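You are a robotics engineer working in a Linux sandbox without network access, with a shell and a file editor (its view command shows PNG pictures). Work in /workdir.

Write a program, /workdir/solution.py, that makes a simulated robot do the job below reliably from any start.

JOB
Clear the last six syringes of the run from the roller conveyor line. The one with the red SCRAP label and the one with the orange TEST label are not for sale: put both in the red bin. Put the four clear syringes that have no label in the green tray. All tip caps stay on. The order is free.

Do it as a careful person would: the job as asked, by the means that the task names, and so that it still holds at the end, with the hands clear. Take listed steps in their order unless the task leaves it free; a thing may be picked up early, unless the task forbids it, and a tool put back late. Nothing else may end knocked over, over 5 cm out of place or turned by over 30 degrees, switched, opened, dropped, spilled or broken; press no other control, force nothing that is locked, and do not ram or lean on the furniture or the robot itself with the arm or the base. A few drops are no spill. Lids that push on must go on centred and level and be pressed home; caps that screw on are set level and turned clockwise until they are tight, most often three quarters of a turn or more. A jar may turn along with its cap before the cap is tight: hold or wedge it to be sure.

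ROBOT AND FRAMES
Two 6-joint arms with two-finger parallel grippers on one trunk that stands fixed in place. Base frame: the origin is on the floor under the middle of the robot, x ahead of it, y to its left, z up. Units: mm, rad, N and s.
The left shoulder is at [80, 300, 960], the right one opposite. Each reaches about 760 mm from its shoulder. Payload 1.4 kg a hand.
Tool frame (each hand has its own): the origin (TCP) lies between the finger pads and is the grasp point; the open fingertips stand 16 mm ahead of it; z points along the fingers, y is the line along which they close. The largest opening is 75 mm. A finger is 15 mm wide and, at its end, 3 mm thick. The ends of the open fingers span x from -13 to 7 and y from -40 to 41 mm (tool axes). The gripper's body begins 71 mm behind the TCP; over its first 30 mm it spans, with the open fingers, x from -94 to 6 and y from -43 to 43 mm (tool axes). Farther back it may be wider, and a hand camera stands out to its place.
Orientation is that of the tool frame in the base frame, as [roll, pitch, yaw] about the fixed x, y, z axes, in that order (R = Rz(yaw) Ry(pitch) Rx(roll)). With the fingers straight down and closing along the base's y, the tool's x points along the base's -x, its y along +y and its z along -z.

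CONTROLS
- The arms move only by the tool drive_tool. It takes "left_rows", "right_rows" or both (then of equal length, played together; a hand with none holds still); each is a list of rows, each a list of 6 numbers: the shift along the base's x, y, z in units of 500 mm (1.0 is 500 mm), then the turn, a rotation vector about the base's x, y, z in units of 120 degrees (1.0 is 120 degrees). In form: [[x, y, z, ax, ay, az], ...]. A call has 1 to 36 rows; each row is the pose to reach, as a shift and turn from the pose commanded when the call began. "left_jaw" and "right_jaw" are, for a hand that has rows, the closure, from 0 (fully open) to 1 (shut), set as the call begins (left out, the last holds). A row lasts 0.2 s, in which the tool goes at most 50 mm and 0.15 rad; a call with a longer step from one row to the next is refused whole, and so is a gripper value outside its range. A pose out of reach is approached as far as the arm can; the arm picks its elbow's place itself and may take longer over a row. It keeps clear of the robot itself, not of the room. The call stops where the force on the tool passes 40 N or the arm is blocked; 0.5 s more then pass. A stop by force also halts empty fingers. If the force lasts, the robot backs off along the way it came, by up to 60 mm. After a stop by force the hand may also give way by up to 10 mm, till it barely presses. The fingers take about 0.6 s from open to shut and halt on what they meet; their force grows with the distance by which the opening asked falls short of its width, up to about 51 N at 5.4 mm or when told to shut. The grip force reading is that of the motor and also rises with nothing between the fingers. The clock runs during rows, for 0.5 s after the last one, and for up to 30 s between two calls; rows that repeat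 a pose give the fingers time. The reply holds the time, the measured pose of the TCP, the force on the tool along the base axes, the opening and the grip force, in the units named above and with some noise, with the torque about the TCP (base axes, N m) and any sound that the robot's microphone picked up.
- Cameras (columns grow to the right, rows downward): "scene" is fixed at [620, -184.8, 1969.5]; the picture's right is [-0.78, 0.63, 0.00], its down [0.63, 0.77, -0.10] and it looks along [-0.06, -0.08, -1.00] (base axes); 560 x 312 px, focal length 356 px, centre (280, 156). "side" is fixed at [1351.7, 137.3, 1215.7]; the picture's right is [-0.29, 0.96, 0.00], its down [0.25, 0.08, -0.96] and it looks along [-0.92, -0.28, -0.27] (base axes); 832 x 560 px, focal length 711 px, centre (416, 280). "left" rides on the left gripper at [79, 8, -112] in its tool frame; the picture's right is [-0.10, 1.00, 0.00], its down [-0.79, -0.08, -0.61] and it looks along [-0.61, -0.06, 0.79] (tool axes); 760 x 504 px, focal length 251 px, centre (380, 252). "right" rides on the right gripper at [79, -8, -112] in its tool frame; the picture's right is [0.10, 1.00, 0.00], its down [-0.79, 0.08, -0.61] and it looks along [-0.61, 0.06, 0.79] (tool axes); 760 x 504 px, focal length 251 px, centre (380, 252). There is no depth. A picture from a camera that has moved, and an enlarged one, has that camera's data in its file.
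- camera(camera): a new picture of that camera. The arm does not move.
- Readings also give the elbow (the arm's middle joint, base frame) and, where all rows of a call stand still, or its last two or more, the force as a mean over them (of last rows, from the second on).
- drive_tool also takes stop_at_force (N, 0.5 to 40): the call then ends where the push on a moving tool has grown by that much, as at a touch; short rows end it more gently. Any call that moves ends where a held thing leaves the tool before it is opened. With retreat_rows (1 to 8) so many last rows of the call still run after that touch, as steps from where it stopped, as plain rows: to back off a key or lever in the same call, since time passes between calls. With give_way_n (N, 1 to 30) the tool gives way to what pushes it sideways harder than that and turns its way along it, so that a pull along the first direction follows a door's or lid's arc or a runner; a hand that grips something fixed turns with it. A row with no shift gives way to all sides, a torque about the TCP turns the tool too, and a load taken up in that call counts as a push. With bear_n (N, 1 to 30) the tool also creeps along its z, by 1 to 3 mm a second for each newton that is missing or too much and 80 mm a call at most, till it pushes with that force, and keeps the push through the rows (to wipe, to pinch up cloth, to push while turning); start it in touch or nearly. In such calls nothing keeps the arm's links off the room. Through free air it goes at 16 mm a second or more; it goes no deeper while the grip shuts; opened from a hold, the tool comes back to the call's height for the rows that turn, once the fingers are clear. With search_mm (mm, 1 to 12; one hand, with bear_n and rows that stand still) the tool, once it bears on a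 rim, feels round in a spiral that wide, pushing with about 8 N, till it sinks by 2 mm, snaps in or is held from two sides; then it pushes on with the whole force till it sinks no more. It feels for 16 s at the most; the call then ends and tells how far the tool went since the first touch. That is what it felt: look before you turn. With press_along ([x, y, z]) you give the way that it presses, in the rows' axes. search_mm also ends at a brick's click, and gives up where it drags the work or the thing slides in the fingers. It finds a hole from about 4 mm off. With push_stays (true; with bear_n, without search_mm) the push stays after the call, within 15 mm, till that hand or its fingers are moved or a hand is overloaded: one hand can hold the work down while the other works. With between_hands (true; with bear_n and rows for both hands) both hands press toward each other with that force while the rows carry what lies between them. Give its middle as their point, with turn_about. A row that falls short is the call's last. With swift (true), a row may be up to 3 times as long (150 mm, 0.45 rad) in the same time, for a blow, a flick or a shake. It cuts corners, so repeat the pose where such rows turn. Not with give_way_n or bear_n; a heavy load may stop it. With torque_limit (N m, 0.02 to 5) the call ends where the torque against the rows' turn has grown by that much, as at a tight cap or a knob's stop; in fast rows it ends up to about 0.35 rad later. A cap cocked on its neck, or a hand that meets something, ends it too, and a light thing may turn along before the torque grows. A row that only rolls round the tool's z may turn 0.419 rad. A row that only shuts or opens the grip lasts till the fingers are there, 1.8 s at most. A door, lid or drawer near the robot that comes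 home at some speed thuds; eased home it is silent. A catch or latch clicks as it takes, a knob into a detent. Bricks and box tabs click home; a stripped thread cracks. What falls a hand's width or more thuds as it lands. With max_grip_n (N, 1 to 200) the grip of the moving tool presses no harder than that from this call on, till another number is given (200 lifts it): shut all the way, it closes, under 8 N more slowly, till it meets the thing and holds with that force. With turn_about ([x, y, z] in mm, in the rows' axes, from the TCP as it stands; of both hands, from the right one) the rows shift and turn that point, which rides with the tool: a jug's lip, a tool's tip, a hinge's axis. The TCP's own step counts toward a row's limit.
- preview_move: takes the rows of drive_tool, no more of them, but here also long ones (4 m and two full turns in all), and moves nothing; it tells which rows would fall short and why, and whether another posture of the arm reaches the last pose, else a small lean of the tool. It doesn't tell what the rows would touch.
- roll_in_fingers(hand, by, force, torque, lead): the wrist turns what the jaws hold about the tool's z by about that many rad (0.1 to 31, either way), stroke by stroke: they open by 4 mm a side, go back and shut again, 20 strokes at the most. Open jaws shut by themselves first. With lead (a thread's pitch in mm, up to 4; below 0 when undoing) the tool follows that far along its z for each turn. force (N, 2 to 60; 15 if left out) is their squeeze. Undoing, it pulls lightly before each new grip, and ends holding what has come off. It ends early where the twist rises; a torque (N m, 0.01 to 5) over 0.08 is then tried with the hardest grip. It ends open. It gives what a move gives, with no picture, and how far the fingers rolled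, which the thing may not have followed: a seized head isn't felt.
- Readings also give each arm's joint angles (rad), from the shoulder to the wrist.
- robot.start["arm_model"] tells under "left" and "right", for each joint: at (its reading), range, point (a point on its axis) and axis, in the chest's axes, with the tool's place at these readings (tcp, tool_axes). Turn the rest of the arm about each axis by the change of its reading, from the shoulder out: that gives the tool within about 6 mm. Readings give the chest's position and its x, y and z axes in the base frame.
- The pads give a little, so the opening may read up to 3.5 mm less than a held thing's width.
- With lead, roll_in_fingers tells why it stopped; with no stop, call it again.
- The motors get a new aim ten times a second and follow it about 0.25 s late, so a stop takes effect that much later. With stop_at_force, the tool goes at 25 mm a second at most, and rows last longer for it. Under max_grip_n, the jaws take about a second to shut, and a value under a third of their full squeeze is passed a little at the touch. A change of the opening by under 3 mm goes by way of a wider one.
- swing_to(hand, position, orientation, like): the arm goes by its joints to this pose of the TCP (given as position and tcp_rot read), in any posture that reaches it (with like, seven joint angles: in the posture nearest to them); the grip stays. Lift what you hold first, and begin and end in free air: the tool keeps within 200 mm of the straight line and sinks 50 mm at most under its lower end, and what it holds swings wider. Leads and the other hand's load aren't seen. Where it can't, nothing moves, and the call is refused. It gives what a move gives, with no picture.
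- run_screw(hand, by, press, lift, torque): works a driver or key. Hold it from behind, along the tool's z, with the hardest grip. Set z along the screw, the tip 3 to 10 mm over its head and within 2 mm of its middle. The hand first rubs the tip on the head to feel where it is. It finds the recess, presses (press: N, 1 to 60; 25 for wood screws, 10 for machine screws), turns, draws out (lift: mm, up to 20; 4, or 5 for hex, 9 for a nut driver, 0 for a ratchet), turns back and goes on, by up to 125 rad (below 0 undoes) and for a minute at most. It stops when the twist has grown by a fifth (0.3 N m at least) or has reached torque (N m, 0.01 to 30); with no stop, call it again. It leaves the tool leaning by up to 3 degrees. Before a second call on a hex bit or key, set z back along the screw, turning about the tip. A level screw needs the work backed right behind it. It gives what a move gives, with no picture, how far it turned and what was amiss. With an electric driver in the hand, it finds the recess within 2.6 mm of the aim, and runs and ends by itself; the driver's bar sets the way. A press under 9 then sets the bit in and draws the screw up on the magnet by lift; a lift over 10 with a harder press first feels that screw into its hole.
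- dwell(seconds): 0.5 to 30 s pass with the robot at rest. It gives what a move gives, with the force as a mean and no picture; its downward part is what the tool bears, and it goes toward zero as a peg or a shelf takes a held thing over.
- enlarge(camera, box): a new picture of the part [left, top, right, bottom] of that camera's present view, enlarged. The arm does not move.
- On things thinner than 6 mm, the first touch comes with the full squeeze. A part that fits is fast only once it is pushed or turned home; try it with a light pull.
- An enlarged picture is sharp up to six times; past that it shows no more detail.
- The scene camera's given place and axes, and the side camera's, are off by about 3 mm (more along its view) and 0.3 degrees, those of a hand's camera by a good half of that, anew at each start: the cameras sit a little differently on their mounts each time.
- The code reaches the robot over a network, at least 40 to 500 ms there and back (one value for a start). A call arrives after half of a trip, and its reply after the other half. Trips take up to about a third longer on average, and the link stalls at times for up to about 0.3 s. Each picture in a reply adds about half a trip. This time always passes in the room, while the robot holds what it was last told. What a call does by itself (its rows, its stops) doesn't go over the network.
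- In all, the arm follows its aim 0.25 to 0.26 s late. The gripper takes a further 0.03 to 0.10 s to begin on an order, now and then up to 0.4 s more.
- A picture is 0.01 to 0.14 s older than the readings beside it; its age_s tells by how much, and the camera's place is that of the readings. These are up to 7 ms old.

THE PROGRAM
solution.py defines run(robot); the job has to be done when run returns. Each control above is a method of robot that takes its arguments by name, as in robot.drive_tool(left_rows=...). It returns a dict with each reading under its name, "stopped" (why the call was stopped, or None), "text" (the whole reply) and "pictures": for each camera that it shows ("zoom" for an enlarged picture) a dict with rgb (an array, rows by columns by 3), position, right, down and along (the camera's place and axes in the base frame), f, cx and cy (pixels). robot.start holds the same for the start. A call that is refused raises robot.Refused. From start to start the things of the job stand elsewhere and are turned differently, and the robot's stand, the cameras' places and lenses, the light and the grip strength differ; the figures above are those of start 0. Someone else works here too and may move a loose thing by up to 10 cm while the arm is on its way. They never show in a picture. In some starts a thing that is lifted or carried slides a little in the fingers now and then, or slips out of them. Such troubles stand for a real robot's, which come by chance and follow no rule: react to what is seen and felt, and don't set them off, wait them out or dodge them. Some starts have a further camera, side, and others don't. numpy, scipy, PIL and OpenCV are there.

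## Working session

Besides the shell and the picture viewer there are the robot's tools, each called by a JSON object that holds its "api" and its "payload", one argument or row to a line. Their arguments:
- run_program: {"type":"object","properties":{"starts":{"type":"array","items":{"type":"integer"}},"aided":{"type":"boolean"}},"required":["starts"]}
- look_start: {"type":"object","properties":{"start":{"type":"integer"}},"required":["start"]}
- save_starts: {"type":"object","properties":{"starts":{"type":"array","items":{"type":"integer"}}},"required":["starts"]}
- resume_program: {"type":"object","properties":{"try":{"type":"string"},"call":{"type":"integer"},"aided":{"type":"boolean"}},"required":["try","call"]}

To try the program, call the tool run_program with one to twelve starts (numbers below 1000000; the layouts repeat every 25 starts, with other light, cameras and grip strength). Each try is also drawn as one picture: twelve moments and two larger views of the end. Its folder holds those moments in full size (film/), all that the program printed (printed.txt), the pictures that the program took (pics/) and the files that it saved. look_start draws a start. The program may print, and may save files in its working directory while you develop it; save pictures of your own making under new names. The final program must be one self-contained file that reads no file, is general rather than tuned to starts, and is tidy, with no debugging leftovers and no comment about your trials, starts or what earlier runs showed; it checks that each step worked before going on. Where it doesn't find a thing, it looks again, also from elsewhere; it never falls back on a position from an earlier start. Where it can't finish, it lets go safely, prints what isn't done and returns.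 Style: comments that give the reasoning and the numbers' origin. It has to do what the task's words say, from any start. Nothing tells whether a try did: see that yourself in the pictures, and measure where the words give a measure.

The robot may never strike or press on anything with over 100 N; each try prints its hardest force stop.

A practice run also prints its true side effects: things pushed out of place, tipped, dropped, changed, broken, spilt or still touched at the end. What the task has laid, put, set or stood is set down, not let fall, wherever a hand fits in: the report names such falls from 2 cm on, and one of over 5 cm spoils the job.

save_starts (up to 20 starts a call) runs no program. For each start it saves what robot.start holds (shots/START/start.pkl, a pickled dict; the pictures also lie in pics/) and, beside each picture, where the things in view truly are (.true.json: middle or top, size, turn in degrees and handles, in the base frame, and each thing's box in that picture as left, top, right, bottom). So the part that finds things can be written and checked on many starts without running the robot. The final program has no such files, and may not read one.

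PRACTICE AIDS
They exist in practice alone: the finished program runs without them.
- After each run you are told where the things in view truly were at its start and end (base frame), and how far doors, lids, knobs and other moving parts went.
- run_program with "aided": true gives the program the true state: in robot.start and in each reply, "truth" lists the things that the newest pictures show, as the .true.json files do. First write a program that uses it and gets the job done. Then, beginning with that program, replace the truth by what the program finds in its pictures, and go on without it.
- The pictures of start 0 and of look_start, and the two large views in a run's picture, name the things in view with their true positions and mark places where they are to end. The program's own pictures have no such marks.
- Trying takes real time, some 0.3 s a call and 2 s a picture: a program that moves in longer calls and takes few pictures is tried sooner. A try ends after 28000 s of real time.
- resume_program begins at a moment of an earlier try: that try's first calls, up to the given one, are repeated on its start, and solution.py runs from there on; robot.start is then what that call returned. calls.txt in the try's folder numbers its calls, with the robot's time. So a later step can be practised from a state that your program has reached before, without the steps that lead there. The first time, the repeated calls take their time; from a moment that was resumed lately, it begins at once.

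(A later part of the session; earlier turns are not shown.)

```bash
cd /workdir && sed -n 420,860p solution.py
```

```text
def rollers(line, first, last):
    """These rollers, as things for `outlines`: blue, with black gaps between them."""
    profile = ((-ROLLER_HALF, 9), (1.5 - ROLLER_HALF, ROLLER_R), (ROLLER_HALF - 1.5, ROLLER_R), (ROLLER_HALF, 9))
    return [([revolved(line @ level(0, k * PITCH, 0, 0), profile)], BLUE, 4.0) for k in range(first, last + 1)]


def hand_solids(T, opening):
    """Both fingers in convex slices, and the gripper's body. In pictures the gap between the
    fingers is 1.6 mm wider than the opening reads."""
    solids = [np.array(list(itertools.product((-94, 12), (-46, 46), (-58, -100))), float)]
    for side, i in itertools.product((-1, 1), range(len(FINGER_Z) - 1)):
        solids.append(np.array([(x[k], side * (opening / 2 + 0.8 + out * FINGER_THICK[k]), FINGER_Z[k])
                                for k in (i, i + 1) for x in (FINGER_FRONT, FINGER_BACK) for out in (0, 1)]))
    return [carry(T, solid) for solid in solids]


def rounded(size, inset, z):
    """A closed line `inset` mm inside a box's outer wall; the corners have a radius of 8 mm."""
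    angles = np.linspace(0, np.pi / 2, 5)
    arcs = [np.c_[sx * (size[0] / 2 - 8) + (8 - inset) * np.cos(angles + k * np.pi / 2),
                  sy * (size[1] / 2 - 8) + (8 - inset) * np.sin(angles + k * np.pi / 2), np.full(5, z)]
            for k, (sx, sy) in enumerate(((1, 1), (-1, 1), (-1, -1), (1, -1)))]
    return np.concatenate(arcs + [arcs[0][:1]])


def box_solid(T, box):
    return carry(T, np.concatenate([polyline(rounded(box.size, 0, z), 12) for z in (0, box.size[2] - 0.5)]))


def box_edges(view, T, box, spacing=6):
    """A box's outline against the table, and the light tops of its rim and of the tray's ribs.
    The outline's foot is left out, since the steel table mirrors the wall there."""
    line = silhouette(view, box_solid(T, box))
    if not len(line):
        return None
    outline = Edges.along(view, line, spacing / 2, box.channel, 1.4 / box.tint)
    parts = [outline.only(place_in(T, outline.points)[:, 2] > 0.3 * box.size[2])]
    ridges = [rounded(box.size, WALL / 2, box.size[2])]
    if box is TRAY:
        ridges += [np.array([[-RIB_HALF, y, RIB_TOP], [RIB_HALF, y, RIB_TOP]]) for y in (-LANE, 0, LANE)]
    ridges = Edges.joined([Edges.along(view, carry(T, ridge), spacing, LIGHT, 6.0, WALL / 2) for ridge in ridges])
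    # Where the rim borders on the table, glare may make it the darker of the two.
    inside = cv2.distanceTransform(painted(view, [[line]]), cv2.DIST_L2, 3)
    return Edges.joined(parts + [ridges.only(look_up(inside, view.pixels(ridges.points)) > ridges.ridge + 3)])


def past_bin(edges, eye, T):
    """Those edges, in or outside the bin at T, whose lines of sight miss its walls by 2 mm."""
    points, eye = place_in(T, edges.points), place_in(T, eye)
    part = np.clip((BIN_SIZE[2] + 2 - points[:, 2]) / np.maximum(eye[2] - points[:, 2], 1), 0, 1)
    below_rim = np.linspace(points, points + part[:, None] * (eye - points), 20, axis=1)
    outside = (abs(below_rim[..., :2]) - np.array(BIN_SIZE[:2]) / 2).max(-1)
    return edges.only((part == 0) | (outside.min(1) > 2) | (outside.max(1) < -WALL - 2))


def responses(view, edges, reach):
    """How much the picture looks like each edge, 0 to 1, at offsets of -reach to reach px along
    its normal. Values saturate, so that a glint counts no more than a plain clear edge."""
    pad = 8
    offsets = np.arange(-reach - pad, reach + pad + 1)
    px = view.pixels(edges.points)[:, None] + offsets[:, None] * edges.normals[:, None]
    sideways = edges.normals[:, None] @ [[0, 1], [-1, 0]]
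    profile = sum(sample(view.features, px + k * sideways) for k in (-1.5, 0, 1.5)) / 3
    if np.any((edges.channel == GREEN) & (edges.gain > 0)):
        # Red is much less green than grey is, so the bin's outline would pass for the tray's.
        # Nothing counts as less green than the table, which lies one tint below the tray.
        green = profile[..., GREEN]
        np.maximum(green, min(np.percentile(green, 90) - TRAY.tint, -0.03), out=green)
    rows, at = np.arange(len(px))[:, None], np.arange(pad, len(offsets) - pad)
    width = np.clip(np.round(edges.ridge + 1.5).astype(int), 2, pad)[:, None]
    inner, outer = profile[rows, at - width], profile[rows, at + width]
    ridge = profile[rows, at] - (inner + outer) / 2 - abs(inner - outer) / 3
    change = np.where(edges.ridge[:, None, None] > 0, ridge, profile[rows, at - 1] - profile[rows, at + 1])
    # The tray's green is pale, so it counts four times.
    change = np.dstack([change, np.linalg.norm(change * [1, 1, 4, 1], axis=-1)])[rows[:, 0], :, edges.channel]
    return np.tanh(np.maximum(change * edges.gain[:, None], 0))


@dataclass
class Fit:
    move: np.ndarray    # takes the model from where it was expected to where the picture shows it
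    support: float      # the share of the model's edges that are then found in place
    weakest: float      # the same share, among the edges that pin down the least certain motion
    doubt: float        # by how many mm the pivot's place is still uncertain


def twists(shifts=(), turns=()):
    """The ways in which a model may be off, as one standard deviation each: shifts in mm and
    rotation vectors in rad."""
    return np.array([[*v, 0, 0, 0] for v in shifts] + [[0, 0, 0, *v] for v in turns], float)


def coarse_step(response, slope, random):
    """The motion that puts the most edges on strong responses, by a random search that narrows
    as the responses are blurred less. Of two equally good motions, the smaller one wins."""
    rows, reach, count = np.arange(len(slope)), response.shape[1] // 2, slope.shape[1]
    tries = random.normal(size=(3000, count))
    for blur in reach / np.array([7, 10, 14, 20, 28]):
        soft = cv2.GaussianBlur(np.pad(response, ((0, 0), (1, 1))), (int(3 * blur) * 2 + 3, 1), blur)
        soft -= soft.mean(1, keepdims=True)
        soft[:, [0, -1]] = 0
        score = soft[rows, np.clip(np.round(tries @ slope.T).astype(int) + reach + 1, 0, 2 * reach + 2)].mean(1)
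        best = tries[np.argsort(-score * np.exp(-np.sum(tries ** 2, 1) / 80))[:30]]
        jitter = np.linalg.cholesky(np.linalg.inv(slope.T @ slope / len(rows) + blur ** 2 * np.eye(count)))
        scattered = np.repeat(best, 40, 0) + 0.5 * blur * random.normal(size=(1200, count)) @ jitter.T
        tries = np.concatenate([best, scattered])
    return tries[0]


def fine_step(response, slope, amounts, step):
    """Robust least squares from `step` on, held toward zero amounts; also which edges are in place."""
    rows, reach = np.arange(len(slope)), response.shape[1] // 2
    offsets = np.arange(-reach, reach + 1)
    for window in (3.0, 2.0, 1.5, 1.5):
        weight = response ** 3 * np.exp(-0.5 * ((offsets - (slope @ step)[:, None]) / window) ** 2)
        peak = np.clip(weight.argmax(1), 2, 2 * reach - 2)
        near = peak[:, None] + np.arange(-2, 3)
        local = np.take_along_axis(response, near, 1) ** 3 + 1e-9
        found = np.sum(local * offsets[near], 1) / local.sum(1)
        # Neighbouring edges share their errors, so each counts as if it were 2 px uncertain.
        trust = response[rows, peak] * np.exp(-0.5 * ((found - slope @ step) / window) ** 2) / 2.0 ** 2
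        step = np.linalg.solve(slope.T @ (trust[:, None] * slope) + np.eye(len(step)),
                               slope.T @ (trust * found) - amounts)
    # In place: with a quarter of its usual contrast or more, and within the picture's blur.
    return step, (response[rows, peak] > 0.25) & (abs(found - slope @ step) < 1.5)


def fit_edges(view, edges_at, freedom, pivot, restarts=0):
    """Move a model until its edges lie on those of the picture.

    edges_at(move) gives the edges of the moved model, and `freedom` the twists (about `pivot`)
    that are allowed. A coarse search over the whole freedom comes first, so that the least squares
    do not settle on a neighbouring roller or rib. A poor fit is begun anew from other poses."""
    random, ones = np.random.default_rng(0), np.eye(len(freedom))

    def motion(amounts):
        twist = amounts @ freedom
        R = turn(twist[3:])
        return pose(R, pivot + twist[:3] - R @ pivot)

    def fit_from(amounts):
        for is_first in (True, False, False):
            edges = edges_at(motion(amounts))
            if edges is None or len(edges.points) < 20:
                return Fit(np.eye(4), 0.0, 0.0, np.inf)
            # By how many pixels each edge moves along its normal, for each twist.
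            moved = np.array([view.pixels(carry(motion(0.01 * one), edges.points)) for one in ones])
            slope = np.sum((moved - view.pixels(edges.points)) * edges.normals, -1).T / 0.01
            # The search covers 2.5 standard deviations for all but the most mobile edges.
            reach = int(np.clip(2.5 * np.percentile(np.linalg.norm(slope, axis=1), 92) + 6, 8, 60))
            response = responses(view, edges, reach if is_first else 8)
            step = coarse_step(response, slope, random) if is_first else np.zeros(len(ones))
            step, in_place = fine_step(response, slope, amounts, step)
            amounts = amounts + step
        # An edge that is missed by the picture's border may lie just outside it.
        counted = in_place | view.shows(edges.points, 25)
        # A box that has slid lengthwise still matches along its sides; only its ends tell.
        known, knowable = (part.T @ part / 2.0 ** 2 + ones for part in (slope[in_place], slope[counted]))
        doubt = np.sqrt(np.linalg.norm(freedom[:, :3].T @ np.linalg.inv(known) @ freedom[:, :3], 2))
        weakest = eigh(known, knowable, eigvals_only=True).min()
        return Fit(motion(amounts), in_place.sum() / max(counted.sum(), 20), weakest, doubt)

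    best = fit_from(np.zeros(len(ones)))
    for spread in np.linspace(1, 3, restarts):
        if best.support > 0.85 and best.weakest > 0.3:
            break
        best = max(best, fit_from(random.normal(0, spread, len(ones))), key=lambda fit: fit.support + fit.weakest / 4)
    return best


# ---------------------------------------------------------------- what is known of the cell

@dataclass(frozen=True)
class Box:
    name: str
    size: tuple
    channel: int
    tint: float     # how far its colour channel lies above that of the grey table, read off pictures


TRAY = Box("green tray", TRAY_SIZE, GREEN, 0.14)
BIN = Box("red bin", BIN_SIZE, RED, 0.6)
LINE = Box("conveyor", (2 * LINE_HALF, np.inf, LINE_TOP - TABLE_Z), BLUE, 0.25)


def radius_at(x):
    """A syringe's radius, x mm from its middle toward the cap."""
    return np.select([x < -HALF_LENGTH, x < -65, x < 35, x < HALF_LENGTH], [0, FLANGE_R, BARREL_R, 4], 0)


@dataclass(eq=False)
class Syringe:
    pose: np.ndarray    # at mid-length, x toward the cap
    labelled: bool

    @property
    def box(self):
        return BIN if self.labelled else TRAY

    def coincides(self, other):
        """Whether most of this barrel lies where the other syringe is."""
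        barrel = place_in(other.pose, carry(self.pose, np.outer(np.linspace(-65, 35, 11), [1, 0, 0])))
        return np.mean((abs(barrel[:, 0]) < HALF_LENGTH) & (abs(barrel[:, 1]) < 1.5 * BARREL_R)) > 0.5

    def blocks(self):
        """The round flange as a wide and a tall block, the barrel as two in a row, and the cap."""
        z, slope = self.pose[2, 3], self.pose[2, 0]
        parts = ((-70, 5, FLANGE_R, 6), (-70, 5, BARREL_R, FLANGE_R),
                 (-39, 26, BARREL_R, BARREL_R), (12, 26, BARREL_R, BARREL_R), (56, 19, 4, 4))
        return [block(self.pose, x, 0, half, wide, z + slope * x + abs(slope) * half + tall)
                for x, half, wide, tall in parts]


class Cell:
    """The conveyor's frame (x along a roller toward the table, y along the line), the poses of the
    boxes, and the syringes."""

    def __init__(self, line=None, blocked=()):
        self.line, self.boxes, self.syringes = line, {}, []
        self.blocked = list(blocked)    # places where something unseen stopped a syringe on its way down

    @property
    def complete(self):
        return self.line is not None and len(self.boxes) == 2

    def blocks(self, without=None):
        """All obstacles; as long as the cell is unknown, the bin's height everywhere."""
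        if not self.complete:
            return [block(np.eye(4), 0, 0, 2000, 2000, TABLE_Z + BIN_SIZE[2])]
        # The rollers' crowns are left out: the fingertips are meant to touch them.
        found = [block(self.line, side * (LINE_HALF + inner) / 2, 0, (LINE_HALF - inner) / 2, 900, top)
                 for side in (-1, 1) for inner, top in ((GAP_HALF, RAIL_TOP), (RAIL_HALF, LINE_TOP))]
        found.append(block(self.line, 0, 0, LINE_HALF, 900, ROLLER_Z - 4))
        return found + self.box_parts() + [part for s in self.syringes if s is not without for part in s.blocks()]

    def box_parts(self):
        ribs = [block(self.boxes[TRAY], 0, y, RIB_HALF, WALL / 2, TABLE_Z + RIB_TOP) for y in (-LANE, 0, LANE)]
        return ribs + [wall for box, T in self.boxes.items() for wall in box_blocks(T, box.size)]

    def beyond(self, box, points):
        """How far points lie outside a box's walls, seen from above; negative inside."""
        return (abs(place_in(self.boxes[box], points)[..., :2]) - np.array(box.size[:2]) / 2).max(-1)

    def box_round(self, point):
        return next((box for box in self.boxes if self.beyond(box, point) < 0), None)

    def over_line(self, points):
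        return abs(place_in(self.line, points)[..., 0]) < LINE_HALF

    def within_bounds(self, points):
        """Where a syringe can have got to: the conveyor, and the table for its length round the boxes."""
        return self.over_line(points) | (np.minimum(self.beyond(TRAY, points), self.beyond(BIN, points)) < 160)

    def in_valley(self, T):
        return bool(self.over_line(T[:3, 3])) and abs(T[2, 3] - VALLEY_Z) < 0.01

    def crowd(self, spots, radius):
        """How many syringes or blocked places lie within that radius of each spot."""
        places = [s.pose[:3, 3] for s in self.syringes] + self.blocked
        return sum(np.linalg.norm(spots[:, :2, 3] - place[:2], axis=1) < radius for place in places)

    def walls_beside(self, syringe):
        """How far to the right and left of a barrel's axis something stands higher, up to ROOM."""
        steps = np.arange(0.5, ROOM, 0.5)
        points = carry(syringe.pose, np.multiply.outer([-steps, steps], [0, 1, 0]) + [BALANCE, 0, 0])
        is_wall = ground_under(points, 0, self.blocks(syringe)) > syringe.pose[2, 3] + 1
        return np.where(is_wall, steps, ROOM).min(1)

    def aim_at(self, syringe):
        """A syringe's pose, moved off a rib or wall that it lies against to where it would lie in
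        the middle of a lane. A finger that came down beyond the rib would pinch the tray too;
        on this side of it, it rolls the syringe over. Farther than 6.5 mm it would stand on top."""
        right, left = np.maximum((LANE - WALL) / 2 - self.walls_beside(syringe), 0)
        aside = (right - left) / (2 if right and left else 1)
        return syringe.pose @ level(0, np.clip(aside, -6.5, 6.5), 0, 0)

    def landmark_by(self, syringe):
        place = syringe.pose[:3, 3]
        return LINE if self.over_line(place) else min(self.boxes, key=lambda box: self.beyond(box, place))

    def is_done(self, syringe):
        ends = carry(syringe.pose, np.outer([-HALF_LENGTH, HALF_LENGTH], [1, 0, 0]))
        # An end that rests on the rim, or a barrel across the tray's ribs, lies 5 mm or more over the rim.
        return self.beyond(syringe.box, ends).max() < 3 and ends[:, 2].max() < TABLE_Z + syringe.box.size[2] + 4

    def resting(self, T, eye):
        """The pose of a syringe that is seen from `eye` as if it were at T, on what lies under it."""
        along = np.arange(-68.0, 69.0, 2.0)
        rays = carry(T, np.outer(along, [1, 0, 0])) - eye
        local = np.linalg.inv(self.line) @ shifted(T, (T[:3, 3] - eye) * (VALLEY_Z - T[2, 3]) / (T[2, 3] - eye[2]))
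        is_parallel = abs(local[1, 0]) < np.sin(8 * DEG)
        # Only with its cap over the rail does a syringe sink fully between two rollers.
        if is_parallel and local[0, 0] > 0 and -30 < local[0, 3] < 18:
            return self.line @ level(local[0, 3], (np.floor(local[1, 3] / PITCH) + 0.5) * PITCH, VALLEY_Z - ROLLER_Z, 0)
        supports = self.box_parts() + [
            block(self.line, 0, 0, ROLLER_HALF, 900, VALLEY_Z - BARREL_R if is_parallel else ROLLER_Z + ROLLER_R),
            block(self.line, (LINE_HALF + GAP_HALF) / 2, 0, (LINE_HALF - GAP_HALF) / 2, 900, RAIL_TOP - 2)]
        heights, slopes = TABLE_Z + LYING, np.linspace(-0.6, 0.6, 121)
        for _ in range(4):
            axis = eye + rays * ((heights - eye[2]) / rays[:, 2])[:, None]
            # It takes the slope that lets its centre of mass sink lowest.
            rise = np.outer(slopes, along - BALANCE)
            sunk = (ground_under(axis, 0, supports) + radius_at(along) - rise).max(1)
            heights = sunk.min() + rise[sunk.argmin()]
        return pose(about(2, heading_of(T)) @ about(1, -np.arctan(slopes[sunk.argmin()])), axis.mean(0))

    def above_covers(self, edges, eye):
        """Those edges on the conveyor that its side covers do not hide from the eye."""
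        points, eye = place_in(self.line, edges.points), place_in(self.line, eye)
        part = np.clip((GAP_HALF - np.sign(eye[0]) * points[:, 0]) / np.maximum(abs(eye[0] - points[:, 0]), 1), 0, 1)
        return edges.only(points[:, 2] + part * (eye[2] - points[:, 2]) > LINE_TOP - ROLLER_Z)

    def contrast(self, T):
        """The channel and gain by which a syringe at T stands out from its ground."""
        box = self.box_round(T[:3, 3])
        if box:
            return box.channel, -1.2 / box.tint
        return (LIGHT, 4.0) if self.in_valley(T) else (ANY, 3.0)

    def fit_syringe(self, view, T, mm, visible=lambda edges: edges):
        """Fit the outline of a syringe that is expected within some `mm` of T. In a valley it can
        only slide along the rollers; elsewhere it may also be turned and tilted."""
        if self.in_valley(T):
            freedom = twists([mm * T[:3, 0], min(0.2 * mm, 1.5) * T[:3, 1]])
        else:
            freedom = twists([mm * T[:3, 0], 0.6 * mm * T[:3, 1], 0.3 * mm * UP],
                             [0.6 * mm * DEG * UP, 0.4 * mm * DEG * T[:3, 1]])
        channel, gain = self.contrast(T)

        def edges_at(move):
            edges = outlines(view, [(syringe_solids(move @ T), channel, gain)], 3)
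            if edges and not self.in_valley(T):
                # With less than a third of the outline in view, any straight edge would pass for it.
                seen = past_bin(edges, view.eye, self.boxes[BIN])
                edges = seen if 3 * len(seen.points) > len(edges.points) else None
            if edges and channel == RED:
                # A label does not show against the red bin.
                edges = edges.only(np.digitize(place_in(move @ T, edges.points)[:, 0], LABEL) != 1)
            return visible(edges)

        return fit_edges(view, edges_at, freedom, T[:3, 3])

    def search_syringe(self, view, T, eye, shifts, visible=lambda edges: edges):
        """The support and pose of the best fit from several starts: shifted along the syringe, whose
        straight sides match anywhere, and either way round. A pose in a valley is the likeliest."""
        best = 0, 0, T
        for shift in shifts:
            for flip in (0, np.pi):
                start = self.resting(T @ level(shift, 0, 0, flip), eye)
                fit = self.fit_syringe(view, start, 7, visible)
                merit = fit.support + fit.weakest / 4 + 0.1 * self.in_valley(start)
                if merit > best[0]:
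                    best = merit, fit.support, fit.move @ start
            if best[0] > 1.05:      # nearly the whole outline, ends included: no other start beats that
                break
        return best[1:]


# ---------------------------------------------------------------- finding things from above

# The part of the room that the right arm can work in, with a border (lowest and highest x, y).
AREA = np.array([[0.0, -850.0], [1000.0, 350.0]])


def sharpened(robot, picture, points, zoom=3):
    """The scene camera's picture, larger, with enlarged tiles pasted in wherever these points are."""
    size = np.array(picture["rgb"].shape[1::-1])
    whole = dict(picture, rgb=cv2.resize(picture["rgb"], None, fx=zoom, fy=zoom),
                 **{key: zoom * picture[key] for key in ("f", "cx", "cy")})
    view, tile = View(picture), size // zoom
    for corner in tile * np.unique(np.minimum(view.pixels(points[view.shows(points)]) // tile, zoom - 1), axis=0):
        part = robot.enlarge(camera="scene", box=[int(v) for v in (*corner, *(corner + tile))])["pictures"]["zoom"]
        scale = whole["f"] / part["f"]
        left, top = np.array([whole["cx"] - scale * part["cx"], whole["cy"] - scale * part["cy"]]) - zoom * corner
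        warp = np.array([[scale, 0, left + (scale - 1) / 2], [0, scale, top + (scale - 1) / 2]])
        rgb = cv2.warpAffine(part["rgb"], warp, tuple(map(int, zoom * tile)), borderMode=cv2.BORDER_REPLICATE)
        (x0, y0), (x1, y1) = np.int32([zoom * corner, zoom * (corner + tile)])
        # Each tile has an exposure of its own.
        gain = whole["rgb"][y0:y1, x0:x1].mean((0, 1)) / rgb.mean((0, 1))
        whole["rgb"][y0:y1, x0:x1] = np.clip(rgb * gain, 0, 255)
    return View(whole)


class Plan:
    """A level plane of a view, resampled as a map: columns along x, rows along y."""

    def __init__(self, view, z, cell, area=AREA):
        self.cell = cell
        x, y = np.meshgrid(*(np.arange(low, high, cell) for low, high in area.T))
        self.points = np.stack([x, y, np.full(x.shape, z)], -1)
        self.px, self.seen = view.pixels(self.points), view.shows(self.points)
        self.features = sample(view.features, self.px)

    def matches(self, image, pattern, radius, headings):
        """How well pattern(x, y), a function of a thing's own axes, fits at each heading and place;
        1 is a perfect match."""
        n = int(radius / self.cell)
        x, y = np.meshgrid(*[np.arange(-n, n + 1) * self.cell] * 2)
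        image = np.float32(image * self.seen)
        kernels = (np.float32(pattern(c * x + s * y, c * y - s * x))
                   for c, s in zip(np.cos(headings), np.sin(headings)))
        return np.array([cv2.filter2D(image, -1, kernel / kernel[kernel > 0].sum(), borderType=cv2.BORDER_CONSTANT)
                         for kernel in kernels])

    def peak(self, scores, headings):
        at = np.unravel_index(scores.argmax(), scores.shape)
        return scores[at], level(*self.points[at[1:]], headings[at[0]])


def box_guesses(view, box, last):
    """Rough poses of a box: where it last stood (if known), and a patch of its colour and size
    with none of that colour round it."""
    if last is not None:
        yield last
    plan = Plan(view, TABLE_Z + 0.7 * box.size[2], 4.0)
    colour = plan.features[..., box.channel]
    colour = ramp(colour - np.median(colour[plan.seen]), 0.25 * box.tint, 0.75 * box.tint)
    # Closing bridges the syringes that may lie in it.
    colour = cv2.morphologyEx(colour, cv2.MORPH_CLOSE, cv2.getStructuringElement(cv2.MORPH_ELLIPSE, (9, 9)))

    def pattern(x, y):
        outside = np.maximum(abs(x) - box.size[0] / 2, abs(y) - box.size[1] / 2)
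        return (outside < 0) - 1.0 * ((outside >= 0) & (outside < 24))

    headings = np.arange(0, 180, 5) * DEG
    scores = plan.matches(colour, pattern, 150, headings)
    for _ in range(2):
        score, T = plan.peak(scores, headings)
        if score > 0.4:
            # The patch may be a lane off, where a rib or a syringe would pass for a wall.
            yield from level(*T[:2, 3], TABLE_Z, heading_of(T)) @ level(0, [0, -LANE, LANE], 0, 0)
        # The boxes are not far from square, so the patch may have matched best crosswise.
        scores[abs(np.cos(headings - heading_of(T))) > np.cos(45 * DEG)] = 0


def find_box(view, box, last=None):
    """The pose of a box, or None. The arm may hide part of it, so a little under half of its edges
    will do; but a wrong pose can match two thirds of them, so only a better fit ends the search."""
    support, found = 0.45, None
    for T in box_guesses(view, box, last):
```

```bash
cd /workdir && sed -n 860,1310p solution.py
```

```text
    for T in box_guesses(view, box, last):
        fit = fit_edges(view, lambda move: box_edges(view, move @ T, box, 4),
                        twists(6 * T[:3, :2].T, [4 * DEG * UP]), T[:3, 3], restarts=6)
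        if fit.support > support and fit.weakest > 0.15:
            support, found = fit.support, fit.move @ T
        if support > 0.8:
            break
    return found


def find_line(view, near):
    """The frame of the conveyor by the point `near` on the table's side, or None. Eleven rollers
    in a row, blue with dark gaps, are matched; nothing else in the room has their pitch."""
    plan = Plan(view, ROLLER_Z + 3, 3.0)
    blueness = plan.features[..., BLUE] - plan.features[..., LIGHT]
    stripes = np.clip(blueness - np.median(blueness[plan.seen]), 0, 0.4)

    def pattern(x, y):
        return np.cos(2 * np.pi * y / PITCH) * (abs(x) < ROLLER_HALF) * (abs(y) < 5.5 * PITCH)

    headings = np.arange(0, 180, 2) * DEG
    score, T = plan.peak(plan.matches(stripes, pattern, 185, headings), headings)
    T[2, 3] = ROLLER_Z
    if place_in(T, near)[0] < 0:
        T = T @ level(0, 0, 0, np.pi)
    # Follow the rollers there in steps, so that the error of the heading cannot add up.
    goal = round(place_in(T, near)[1] / PITCH)
    for step in (0, goal // 2, goal - goal // 2):
        T = T @ level(0, step * PITCH, 0, 0)
        fit = fit_edges(view, lambda move: outlines(view, rollers(move @ T, -10, 10), 4),
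                        twists([9 * T[:3, 0], 5 * T[:3, 1]], [1.5 * DEG * UP]), T[:3, 3])
        T = fit.move @ T
    # Syringes and glints cover many of the rollers' edges, so a third of them will do.
    return T if score > 0.025 and fit.support > 0.3 else None


def standing_out(view, cell, before):
    """For each pixel, from 0 to 1, how far it stands out as a syringe would: light on the rollers,
    colourless in a box, and elsewhere different from an earlier view of the cell (if any). Each
    ramp begins above the grain and shading of that ground and ends at a barrel's contrast."""
    # On the far side the band ends with the rollers, since the rail beyond them is light too.
    band = np.array(list(itertools.product((2 - ROLLER_HALF, GAP_HALF), (-700, 700), [VALLEY_Z - ROLLER_Z])))
    parts = [polyline(carry(cell.line, band[[0, 1, 3, 2]]), 40)]
    for box in (TRAY, BIN):
        # Only what shows within the rim counts; the outer walls may bear a white sticker.
        solid = box_solid(cell.boxes[box], box)
        parts += [solid, solid[solid[:, 2] > TABLE_Z + box.size[2] / 2]]
    region = painted(view, [[part] for part in parts])
    features, image = view.features, np.zeros(region.shape, np.float32)
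    if before is not None:
        # The running median takes out shadows and changes of the exposure.
        change = np.uint8(np.clip(128 + 100 * (features - before.features)[..., :3], 0, 255))
        change = cv2.absdiff(change, cv2.medianBlur(change, 61)).max(-1) / 100
        image = cv2.blur(ramp(change, 0.05, 0.15), (3, 3)) * (region == 0) * ~before.hidden
    light = features[..., LIGHT][region == 1]
    image[region == 1] = ramp(light - np.median(light), 0.2, 0.55) if light.size else 0
    for number, box in ((3, TRAY), (5, BIN)):
        inside = cv2.erode(np.uint8(region == number), np.ones((5, 5))) > 0
        if inside.any():
            colour, light = features[..., box.channel][inside], features[..., LIGHT][inside]
            # Deep shadows are colourless too, but dark.
            image[inside] = (ramp((np.percentile(colour, 60) - colour) / box.tint, 0.4, 0.8)
                             * ramp(light - np.median(light), -0.7, -0.45))
    return np.float32(image * ~view.hidden)


def spot_syringes(view, cell, before, foot):
    """Scores and rough poses of what looks like a syringe, on a plane between all their heights."""
    plan = Plan(view, 882.0, 2.0)
    image = sample(standing_out(view, cell, before), plan.px)

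    def pattern(x, y):
        outside = abs(y) - radius_at(x)
        return np.select([outside < 0, (outside < 7) & (abs(x) < HALF_LENGTH + 6)], [1.0, -0.8], 0)

    allowed = cell.within_bounds(plan.points) & (np.linalg.norm(plan.points - foot, axis=-1) < FARTHEST)
    headings = np.arange(0, 360, 5) * DEG
    scores = plan.matches(image, pattern, 84, headings) * allowed
    for _ in range(2 * COUNT):
        best, T = plan.peak(scores, headings)
        if best < 0.27:
            return
        # Each pixel counts for one syringe only, or a row of flanges would pass for a further one.
        x, y, _ = place_in(T, plan.points).transpose(2, 0, 1)
        weights = pattern(x, y)
        yield min(best, np.sum(weights * image) / np.sum(weights > 0)), T
        image[(abs(x) < HALF_LENGTH + 3) & (abs(y) < radius_at(0.95 * x) + 2)] = 0
        # Matches that lie along this one are the same syringe again; one across it may be another.
        for score, across in zip(scores, abs(np.sin(headings - heading_of(T)))):
            if across < np.sin(28 * DEG):
                score[(abs(x) < 130) & (abs(y) < 14 + 50 * across)] = 0


def label_share(view, T):
    """The share of the barrel's middle that is red or orange: half as red as the bin, or more."""
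    x, y = grid(np.arange(-32, 8, 1.5), [-5, -2.5, 0, 2.5, 5])
    points = carry(T, np.c_[x, y, np.sqrt(BARREL_R ** 2 - y ** 2)])
    return float(np.mean(sample(view.features, view.pixels(points)[None])[0, :, RED] > 0.3))


def is_bare_roller(view, cell, T):
    """Whether the outline of a syringe at T holds only a roller, which is of much the same shape
    but dark. A barrel stands out all along, though the fingers may hide up to half of it."""
    barrel = carry(T, np.outer(np.linspace(-55, 25, 20), [1, 0, 0]))
    barrel = barrel[abs(place_in(cell.line, barrel)[:, 0]) < ROLLER_HALF]
    return len(barrel) > 10 and sample(standing_out(view, cell, None), view.pixels(barrel)[None]).mean() < 0.25


def find_syringes(view, cell, before, foot):
    """The spots at which a syringe's outline is found too, the surest first. Glints on the rollers
    and the edges of the rails pass one of the two tests, but hardly both. A label covers most of
    the barrel's middle, but its print and a glint take some of that, so a small share counts."""
    found = []
    for score, rough in spot_syringes(view, cell, before, foot):
        if score > 0.25:
            support, T = cell.search_syringe(view, rough, view.eye, [0, -16, 16, -32, 32])
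            T = cell.resting(T, view.eye)
            if cell.box_round(T[:3, 3]):
                # The ground is plain there, but a wall's shadow may swallow one side of the outline.
                is_sure = score * support > 0.2 and support > 0.45
            else:
                is_sure = score * support > 0.25 and (support > 0.6 or cell.in_valley(T))
            if is_sure:
                found.append((score * support, Syringe(T, label_share(view, T) > 0.15)))
    return [syringe for _, syringe in sorted(found, key=lambda entry: -entry[0])]


# ---------------------------------------------------------------- moving the arm

# Friction holds each joint this far (rad) behind its command, in the way that it last turned;
# fitted to pairs of commanded and read poses.
DEAD_BAND = np.array([2.0, 13.0, 7.0, 5.5, 4.5, 4.0]) / 1000


class Trouble(Exception):
    """Something is not as planned, and the cell has to be looked at again."""


class Arm:
    """The right arm. Its methods take real poses. The readings are off from those by a shift and
    by a twist; the twist comes from sagging joints and so swings round with the first joint."""

    def __init__(self, robot):
        self.robot, self.reach = robot, Reach(robot.start)
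        self.shift, self.twist = np.zeros(3), np.eye(3)
        self.take_readings(robot.start)
        self.aim, self.lag = self.reading, np.zeros(6)
        view = View(robot.start["pictures"]["right"])
        self.camera = np.linalg.inv(self.reading) @ view.camera
        self.mount = self.find_mount(view)

    def find_mount(self, view):
        """How far the hand's camera sits from its given place, from where it shows the fingers."""
        def fingers(move):
            edges = outlines(view, [(hand_solids(move @ self.reading, self.width), LIGHT, -5.0)], 4)
            return edges.only(place_in(move @ self.reading, edges.points)[:, 2] > -50)

        fit = fit_edges(view, fingers, twists(2 * np.eye(3)), self.reading[:3, 3])
        return shifted(np.eye(4), -fit.move[:3, 3] @ self.reading[:3, :3] * (fit.support > 0.4))

    def take_readings(self, reply):
        self.reading = pose(Rotation.from_euler("xyz", reply["right_tcp_rot"]).as_matrix(), reply["right_position"])
        self.width = reply["right_width"]

    def twist_at(self, T):
        swing = about(2, self.reach.bearing(T[..., :3, 3]))
        return swing @ self.twist @ np.swapaxes(swing, -1, -2)

    @property
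    def pose(self):
        return pose(self.twist_at(self.reading) @ self.reading[:3, :3], self.reading[:3, 3] + self.shift)

    def is_at(self, T):
        """Take T, as found in a picture, for the tool's real pose."""
        swing = about(2, self.reach.bearing(self.reading[:3, 3]))
        self.twist = swing.T @ T[:3, :3] @ self.reading[:3, :3].T @ swing
        self.shift = T[:3, 3] - self.reading[:3, 3]

    def as_read(self, T):
        return pose(np.swapaxes(self.twist_at(T), -1, -2) @ T[..., :3, :3], T[..., :3, 3] - self.shift)

    def look(self):
        """A new picture from the hand's camera; its given place is also the newest reading."""
        view = View(self.robot.camera(camera="right")["pictures"]["right"])
        self.reading = view.camera @ np.linalg.inv(self.camera)
        self.place(view)
        return view

    def place(self, view):
        view.camera = self.pose @ self.mount @ self.camera

    def play(self, aims, step=25.0, wait=0, **options):
        """Command these poses in turn, then stay for `wait` rows. A row takes at most `step` mm and
        0.1 rad, two thirds of the robot's limit. Near full stretch a small move whips the elbow
        round and the hand swings far off its readings, so rows are shortened there, as the inverse
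        root of the stretch left."""
        path = [self.aim]
        for aim in self.reach.leaned(np.array(aims), 2.5):
            start = path[-1]
            shift, spin = aim[:3, 3] - start[:3, 3], turn_of(aim[:3, :3] @ start[:3, :3].T)
            parts = np.linspace(0, 1, int(max(4 * np.linalg.norm(shift), 1000 * np.linalg.norm(spin))) + 2)[1:, None]
            path += list(pose(turn(parts * spin) @ start[:3, :3], start[:3, 3] + parts * shift))
        path = np.array(path)
        effort = np.max([np.linalg.norm(np.diff(path[:, :3, 3], axis=0), axis=1) / step,
                         np.linalg.norm(np.diff(path[:, :3, :3], axis=0), axis=(1, 2)) / np.sqrt(2) / 0.1,
                         50 * abs(np.diff(np.maximum(self.reach.joints(path)[1], 3) ** -0.5))], 0).cumsum()
        marks = np.linspace(0, effort[-1], int(effort[-1]) + 2)[1:-1]
        path = path[[*np.searchsorted(effort, marks) + 1] + [-1] * (1 + wait)]
        for part in np.array_split(path, len(path) // 36 + 1):
            rows = np.c_[(part[:, :3, 3] - self.aim[:3, 3]) / 500,
                         turn_of(part[:, :3, :3] @ self.aim[:3, :3].T) / (120 * DEG)]
            reply = self.robot.drive_tool(right_rows=rows.tolist(), **options)
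            self.take_readings(reply)
            for change in np.diff(self.reach.joints(np.array([self.aim, *part]))[0], axis=0):
                self.lag = np.clip(self.lag + change, -DEAD_BAND, DEAD_BAND)
            # A call that ends early or falls short leaves the command where the tool has got to.
            fell_short = "out of reach" in reply["text"]
            self.aim = self.reading if reply["stopped"] or fell_short else part[-1]
            if reply["stopped"]:
                raise Trouble(f"a move was stopped ({reply['stopped']})")
            if np.linalg.norm(self.aim[:3, 3] - part[-1, :3, 3]) > 25:
                raise Trouble("a move fell short")

    def grip(self, opening):
        self.play([self.aim], wait=4, right_jaw=float(np.clip(1 - opening / 75, 0, 1)), max_grip_n=GRIP_FORCE)

    def let_loose(self, opening):
        """Open the fingers, then bring them back by 3.5 mm, though not onto a barrel. Within a lane
        of the tray they open only to about 24.5 mm; left wedged there, they would lift the tray."""
        self.grip(opening)
        self.grip(max(self.width - 3.5, 2 * BARREL_R + 0.5))

    def straight_over(self, reading, heights):
        """Poses at these heights over a reading, leaned outward so as to stretch the arm no more."""
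        slack = np.clip(self.reach.slack(reading, [3]), 5, SLACK)
        return self.reach.leaned(shifted(reading, np.outer(heights, UP)), slack)

    def creep(self, T, height=0.0, step=10.0):
        """A short way to a pose, or to a height over it, to within about 2 mm. The command keeps its
        present lead over the tool, which bears the arm's weight, and crosses the dead band of each
        joint that turns back."""
        wanted, = self.straight_over(self.as_read(T), [height])
        goal, now, aim = self.reach.joints(np.array([wanted, self.reading, self.aim]))[0]
        lag = np.clip(self.lag + 4 * (goal - now), -DEAD_BAND, DEAD_BAND)
        command = self.reach.tool(aim + goal - now + lag - self.lag) @ np.linalg.inv(self.reach.tool(aim)) @ self.aim
        if wanted[2, 3] < self.reading[2, 3] - 2:
            # Near full stretch the shoulder turns up as the tool sinks; that must not lift the tool.
            command[2, 3] = min(command[2, 3], self.aim[2, 3])
        self.play([command], step, wait=1)

    def lower(self, T):
        """Down to a pose; tells whether it got there. The joints are soft, so a collision shows
        as a lag long before the force reading tells; short steps keep it to a few newtons. A step
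        nearly doubles where the shoulder sticks, so the last is the shortest."""
        top = self.pose[2, 3] - T[2, 3]
        for height in [*np.linspace(top, min(top, 6), int(abs(top - 6) / 13) + 2)[1:], 0]:
            if height < top - 6 and self.pose[2, 3] < T[2, 3] + height + 3:
                continue
            # A joint that merely sticks comes along at the second attempt.
            for _ in range(2):
                self.creep(T, height)
                if self.pose[2, 3] < T[2, 3] + height + 6:
                    break
            else:
                return False
        return True

    def rise(self, height):
        self.play(self.straight_over(self.reading, np.linspace(0, height, 6)[2:]), step=12.0)

    def angles(self, T):
        """The tool's heading (from the bearing of the arm's foot), pitch and roll: see tool_turn."""
        heading, roll, pitch = Rotation.from_matrix(T[:3, :3] @ about(0, np.pi)).as_euler("ZXY")
        return np.array([wrap(heading - self.reach.bearing(T[:3, 3])), -pitch, roll])

    def travel(self, goal, blocks, load=np.zeros((0, 3)), **options):
        """To a pose by way of free air, as low as the blocks allow for the hand and for its load
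        (points in the tool frame). The tool leans outward where it could not reach otherwise."""
        start, a, b = self.pose, self.angles(self.pose), self.angles(goal)
        n = int(max(np.linalg.norm(goal[:3, 3] - start[:3, 3]) / 20, np.abs(b - a).max() / 0.08)) + 2
        places, (heading, pitch, roll) = np.linspace(start[:3, 3], goal[:3, 3], n), np.linspace(a, b, n).T
        # The way bends round the arm's foot, 260 mm off it unless one of its ends is nearer; on
        # the straight way, the folded arm could swing into the trunk.
        outward = (places - self.reach.foot) * [1, 1, 0]
        radius = np.linalg.norm(outward, axis=1, keepdims=True)
        places += unit(outward) * np.maximum(min(radius[[0, -1]].min(), 260) - radius, 0)
        path = pose(tool_turn(heading + self.reach.bearing(places), pitch, roll), places)
        points = np.concatenate([hand_points(self.width), load])
        for _ in range(2):
            read = self.reach.leaned(self.as_read(path), SLACK)
            leaned = pose(self.twist_at(path) @ read[:, :3, :3], path[:, :3, 3])
            lift = np.maximum(lift_needed(carry(leaned, points), TRAVEL_GAP, blocks), 0)
            # Rise early and sink late, at no more than 15 mm a row.
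            apart = abs(np.subtract.outer(np.arange(n), np.arange(n)))
            path[:, 2, 3] += (lift - 15 * np.maximum(apart - 1, 0)).max(1)
        self.play(self.reach.leaned(self.as_read(path), SLACK), **options)


# ---------------------------------------------------------------- choosing grasps and releases

@dataclass(frozen=True)
class Pinch:
    places: tuple       # where along the syringe, from its middle
    thickness: float    # of what is pinched there
    opening: float      # on the way down
    depth: float        # of the fingertips below the barrel's axis
    press: float        # how far beyond that they are commanded
    roll: float         # the most degrees by which the hand may lean sideways to gain reach
    pitch_cost: float   # per square radian away from the pitch at which the camera sees it best


# At these places the 15 mm wide fingers are clear of the flange and of the barrel's shoulder.
# In a valley the fingertips can get no lower than the crowns of the two rollers, so they are set
# down on these. With more roll, the lower one would stop short of the barrel's widest part.
IN_VALLEY = Pinch((-30, -15, 0, 12, 22), 2 * BARREL_R, 34.0, 1.5, 7.0, 7.5, 16.0)
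# Elsewhere they stop half way to the ground. A loose syringe that is seen end on may be misjudged
# by 20 mm in length, so they keep well off its shoulder, where they would squeeze the cap off.
LOOSE = Pinch((-48, -30, -15, 0), 2 * BARREL_R, 32.0, 4.0, 4.0, 22.5, 120.0)
# Opened this far, the fingertips fit into a lane of the tray.
NARROW = Pinch(LOOSE.places, 2 * BARREL_R, 23.0, 4.0, 3.0, 22.5, 120.0)
# The cap juts out over the rail, so a leaning hand can get round it. It then bears only the
# syringe's own weight, on a short way to a valley where the barrel can be reached.
BY_CAP = Pinch((52, 58), 8.4, 18.0, 3.0, 6.0, 30.0, 16.0)
LET_GO_OPENING = 25.0   # 3.5 mm a side off the barrel
LONGEST_FALL = 45.0     # mm; the job allows 50
HOVER = 45.0            # mm over a grasp, from where the hand's camera checks it
# Points on a syringe, for tests of its clearance.
LOAD = np.concatenate([revolved(np.eye(4), [(x, r)])[::3] for x, r in
                       [(-75, 12), (-67, FLANGE_R)] + [(x, BARREL_R) for x in (-50, -30, -10, 10, 30)]
                       + [(x, 4) for x in (45, 60, 75)]])


# All costs below are weighed against each other in one unit: a millimetre of fall at the release.

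def spots_in(cell, box, foot):
    """Poses in which a syringe may be laid into a box, and what each costs. The side away from
    the arm's foot is filled first, so that the leaning hand need not reach over the others. The
    bin's walls are high, so there it keeps 8 mm off them, for the error of the hand and the hold."""
    T = cell.boxes[box]
    if box is TRAY:
        # The outer lanes are aimed at 2 mm inward, to give the flange as much room as the barrel.
        x, y, heading = grid([0], [-1.5 * LANE + 2, -0.5 * LANE, 0.5 * LANE, 1.5 * LANE - 2], [0, np.pi])
    else:
        x, y, heading, flip = grid([-5, 0, 5], np.arange(-37.5, 38, 7.5), np.arange(-30, 31, 6) * DEG, [0, np.pi])
        heading = heading + flip
    spots = level(x, y, WALL + LYING, heading)
    room = np.array(box.size[:2]) / 2 - WALL - abs(carry(spots, LOAD)[..., :2]).max(1)
    fits = room.min(1) > (8 if box is BIN else 0)
    spots, room = T @ spots[fits], room[fits]
    cost = 30 * cell.crowd(spots, 0.6 * LANE) - 0.03 * np.linalg.norm(spots[:, :3, 3] - foot, axis=1)
    if box is BIN:
        cost += 0.7 * np.maximum(14 - room, 0).sum(1) + 10 * abs(np.sin(heading_of(spots) - heading_of(T)))
    return spots, cost - cost.min()


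def free_valleys(cell, foot):
    """Poses in which a syringe may be laid back on the rollers, and what each costs: best are
    those a little over half the arm's reach away, where any grasp can be made."""
    valley, backward = grid(np.arange(-12, 12) + 0.5, [0, 1])
    # Laid backward, it rests its flange on the rail.
    spots = cell.line @ level(0, valley * PITCH, VALLEY_Z - ROLLER_Z + 6 * backward, np.pi * backward)
    far = abs(np.linalg.norm(spots[:, :3, 3] - foot, axis=1) - 500)
    return spots, 200 * cell.crowd(spots, 1.5 * PITCH) + 25 * backward + 0.1 * far


def pinches(facing, along, pitch, depth):
    """Tool poses in the frame of a syringe, with the fingertips' lowest corner `depth` mm below
    its axis and `along` mm from its middle."""
    R = tool_turn(facing, pitch, 0)
    corner = TIP + np.multiply.outer(-np.sign(pitch), [FINGER_FRONT[-1], 0, 0])
    return pose(R, np.stack(np.broadcast_arrays(along, 0, -depth), -1) - np.einsum("nij,nj->ni", R, corner))


def rolled(syringes, holds, rolls):
    """Tool poses for every syringe pose, hold and roll about the syringe's axis, in that order."""
    return syringes[:, None, None] @ pose(about(0, rolls), np.zeros(3)) @ holds[:, None]


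def reach_cost(arm, tools, rise):
    """Small for poses that are well within reach, also `rise` mm higher; infinite out of reach."""
    slack = np.minimum(*(arm.reach.slack(arm.as_read(shifted(tools, up * UP))) for up in (0, rise)))
    return np.where(slack > 4, 0.5 * np.maximum(SLACK + 6 - slack, 0) + 40 / np.maximum(slack, 4), np.inf)


def clearance(tools, opening, blocks, at_tips):
    """How far tool poses must rise for the hand to be clear, by `at_tips` mm at the fingertips.
    The tool's turn is known to a few degrees, so the margin grows with the distance from them."""
    points = hand_points(opening)
    margin = at_tips + 0.06 * np.linalg.norm(points - TIP, axis=1)
    return np.concatenate([lift_needed(carry(part, points), margin, blocks)
                           for part in np.array_split(tools, len(tools) // 2000 + 1)])


def releases(arm, cell, place, holds, near=None):
    """For each hold, the best way to lay its syringe down at a place: its cost and the tool pose.
    The cost is mostly the height in mm from which the syringe has to be let go; if the hand is
    already there, the way from its pose `near` counts too."""
    spots, spot_cost = free_valleys(cell, arm.reach.foot) if place is LINE else spots_in(cell, place, arm.reach.foot)
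    rolls = np.arange(-48, 49, 6) * DEG
    tools = rolled(spots, holds, rolls)
    cost = np.zeros(tools.shape[:3]) + spot_cost[:, None, None] + 6 * rolls ** 2
    if near is not None:
        cost += 0.05 * np.linalg.norm(tools[..., :2, 3] - near[:2, 3], axis=-1)
        cost += 4 * np.linalg.norm(tools[..., :3, :3] - near[:3, :3], axis=(-2, -1))
    blocks = cell.blocks()
    lift = np.full(cost.shape, 2.0)
    if place is not LINE:
        lift[:] = lift_needed(carry(spots, LOAD), 2.0, blocks)[:, None, None]
    # Only the promising poses are worth the test of the whole hand. By that test the fingertips
    # stay over the tray's ribs, since a lane has little room for them to open.
    rough = cost + lift + reach_cost(arm, tools, 2 * TRAVEL_GAP)
    fair = rough < rough.min((0, 2), keepdims=True) + LONGEST_FALL
    lift[fair] = np.maximum(lift[fair], clearance(tools[fair], LET_GO_OPENING, blocks, 3.5))
    tools = shifted(tools, lift[..., None] * UP)
    cost[fair] += reach_cost(arm, tools[fair], 2 * TRAVEL_GAP)
    # Falls beyond 14 mm count threefold, to stay under 2 cm in spite of the arm's error.
    cost = np.where(fair & (lift < LONGEST_FALL), cost + lift + 2 * np.maximum(lift - 14, 0), np.inf)
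    if place is TRAY:
        # The hand's camera has to see the tray past the bin, which may stand right beside it.
        eyes = (tools[fair] @ arm.camera)[:, :3, 3]
        sight_lines = np.linspace(eyes, (eyes + cell.boxes[TRAY][:3, 3]) / 2, 6, axis=1)
        cost[fair] += 0.5 * np.maximum(lift_needed(sight_lines, 15.0, [box_block(cell.boxes[BIN], BIN_SIZE)]), 0)
    choices = []
    for hold in range(len(holds)):
        spot, roll = np.unravel_index(cost[:, hold].argmin(), cost[:, hold].shape)
        choices.append((cost[spot, hold, roll], tools[spot, hold, roll]))
    return choices


def choose_grasp(arm, cell, syringe, pinch):
    """The tool pose for picking a syringe up, in the frame aimed at, or None. The pitch stays in the
    hold and decides how the hand can lean in the box, so grasp and release are chosen together.
    Beyond 45 degrees of pitch the hand's camera would come down to the conveyor's cover."""
    facing, along, pitch = grid([0, np.pi], pinch.places, np.arange(-45, 21, 7.5) * DEG)
    holds, rolls = pinches(facing, along, pitch, pinch.depth), np.arange(-pinch.roll, pinch.roll + 1, 2.5) * DEG
    aim = cell.aim_at(syringe)
    tools = rolled(aim[None], holds, rolls)[0]
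    cost = reach_cost(arm, tools, 20) + 2.5 * abs(rolls) / DEG
    # Best is a pinch at the centre of mass, pitched a little so that the camera sees it well.
    cost += (0.004 * (along + 10) ** 2 + pinch.pitch_cost * (pitch + 15 * DEG) ** 2)[:, None]
    able = np.isfinite(cost)
    # The conveyor may be touched, but the boxes are spared wherever there is room for that.
    margin = -0.5 if pinch is NARROW or cell.over_line(syringe.pose[:3, 3]) else 2.5
    hindered = np.maximum(clearance(tools[able], pinch.opening, cell.blocks(syringe), margin), 0)
    cost[able] += np.where(hindered < 12, 10 * hindered, np.inf)
    best = np.argsort(cost.min(1))[:20]
    best = best[np.isfinite(cost.min(1)[best])]
    if not len(best):
        return None
    choices = releases(arm, cell, LINE if pinch is BY_CAP else syringe.box, holds[best])
    hold = best[np.argmin(cost.min(1)[best] + [min(release_cost, 500) for release_cost, _ in choices])]
```

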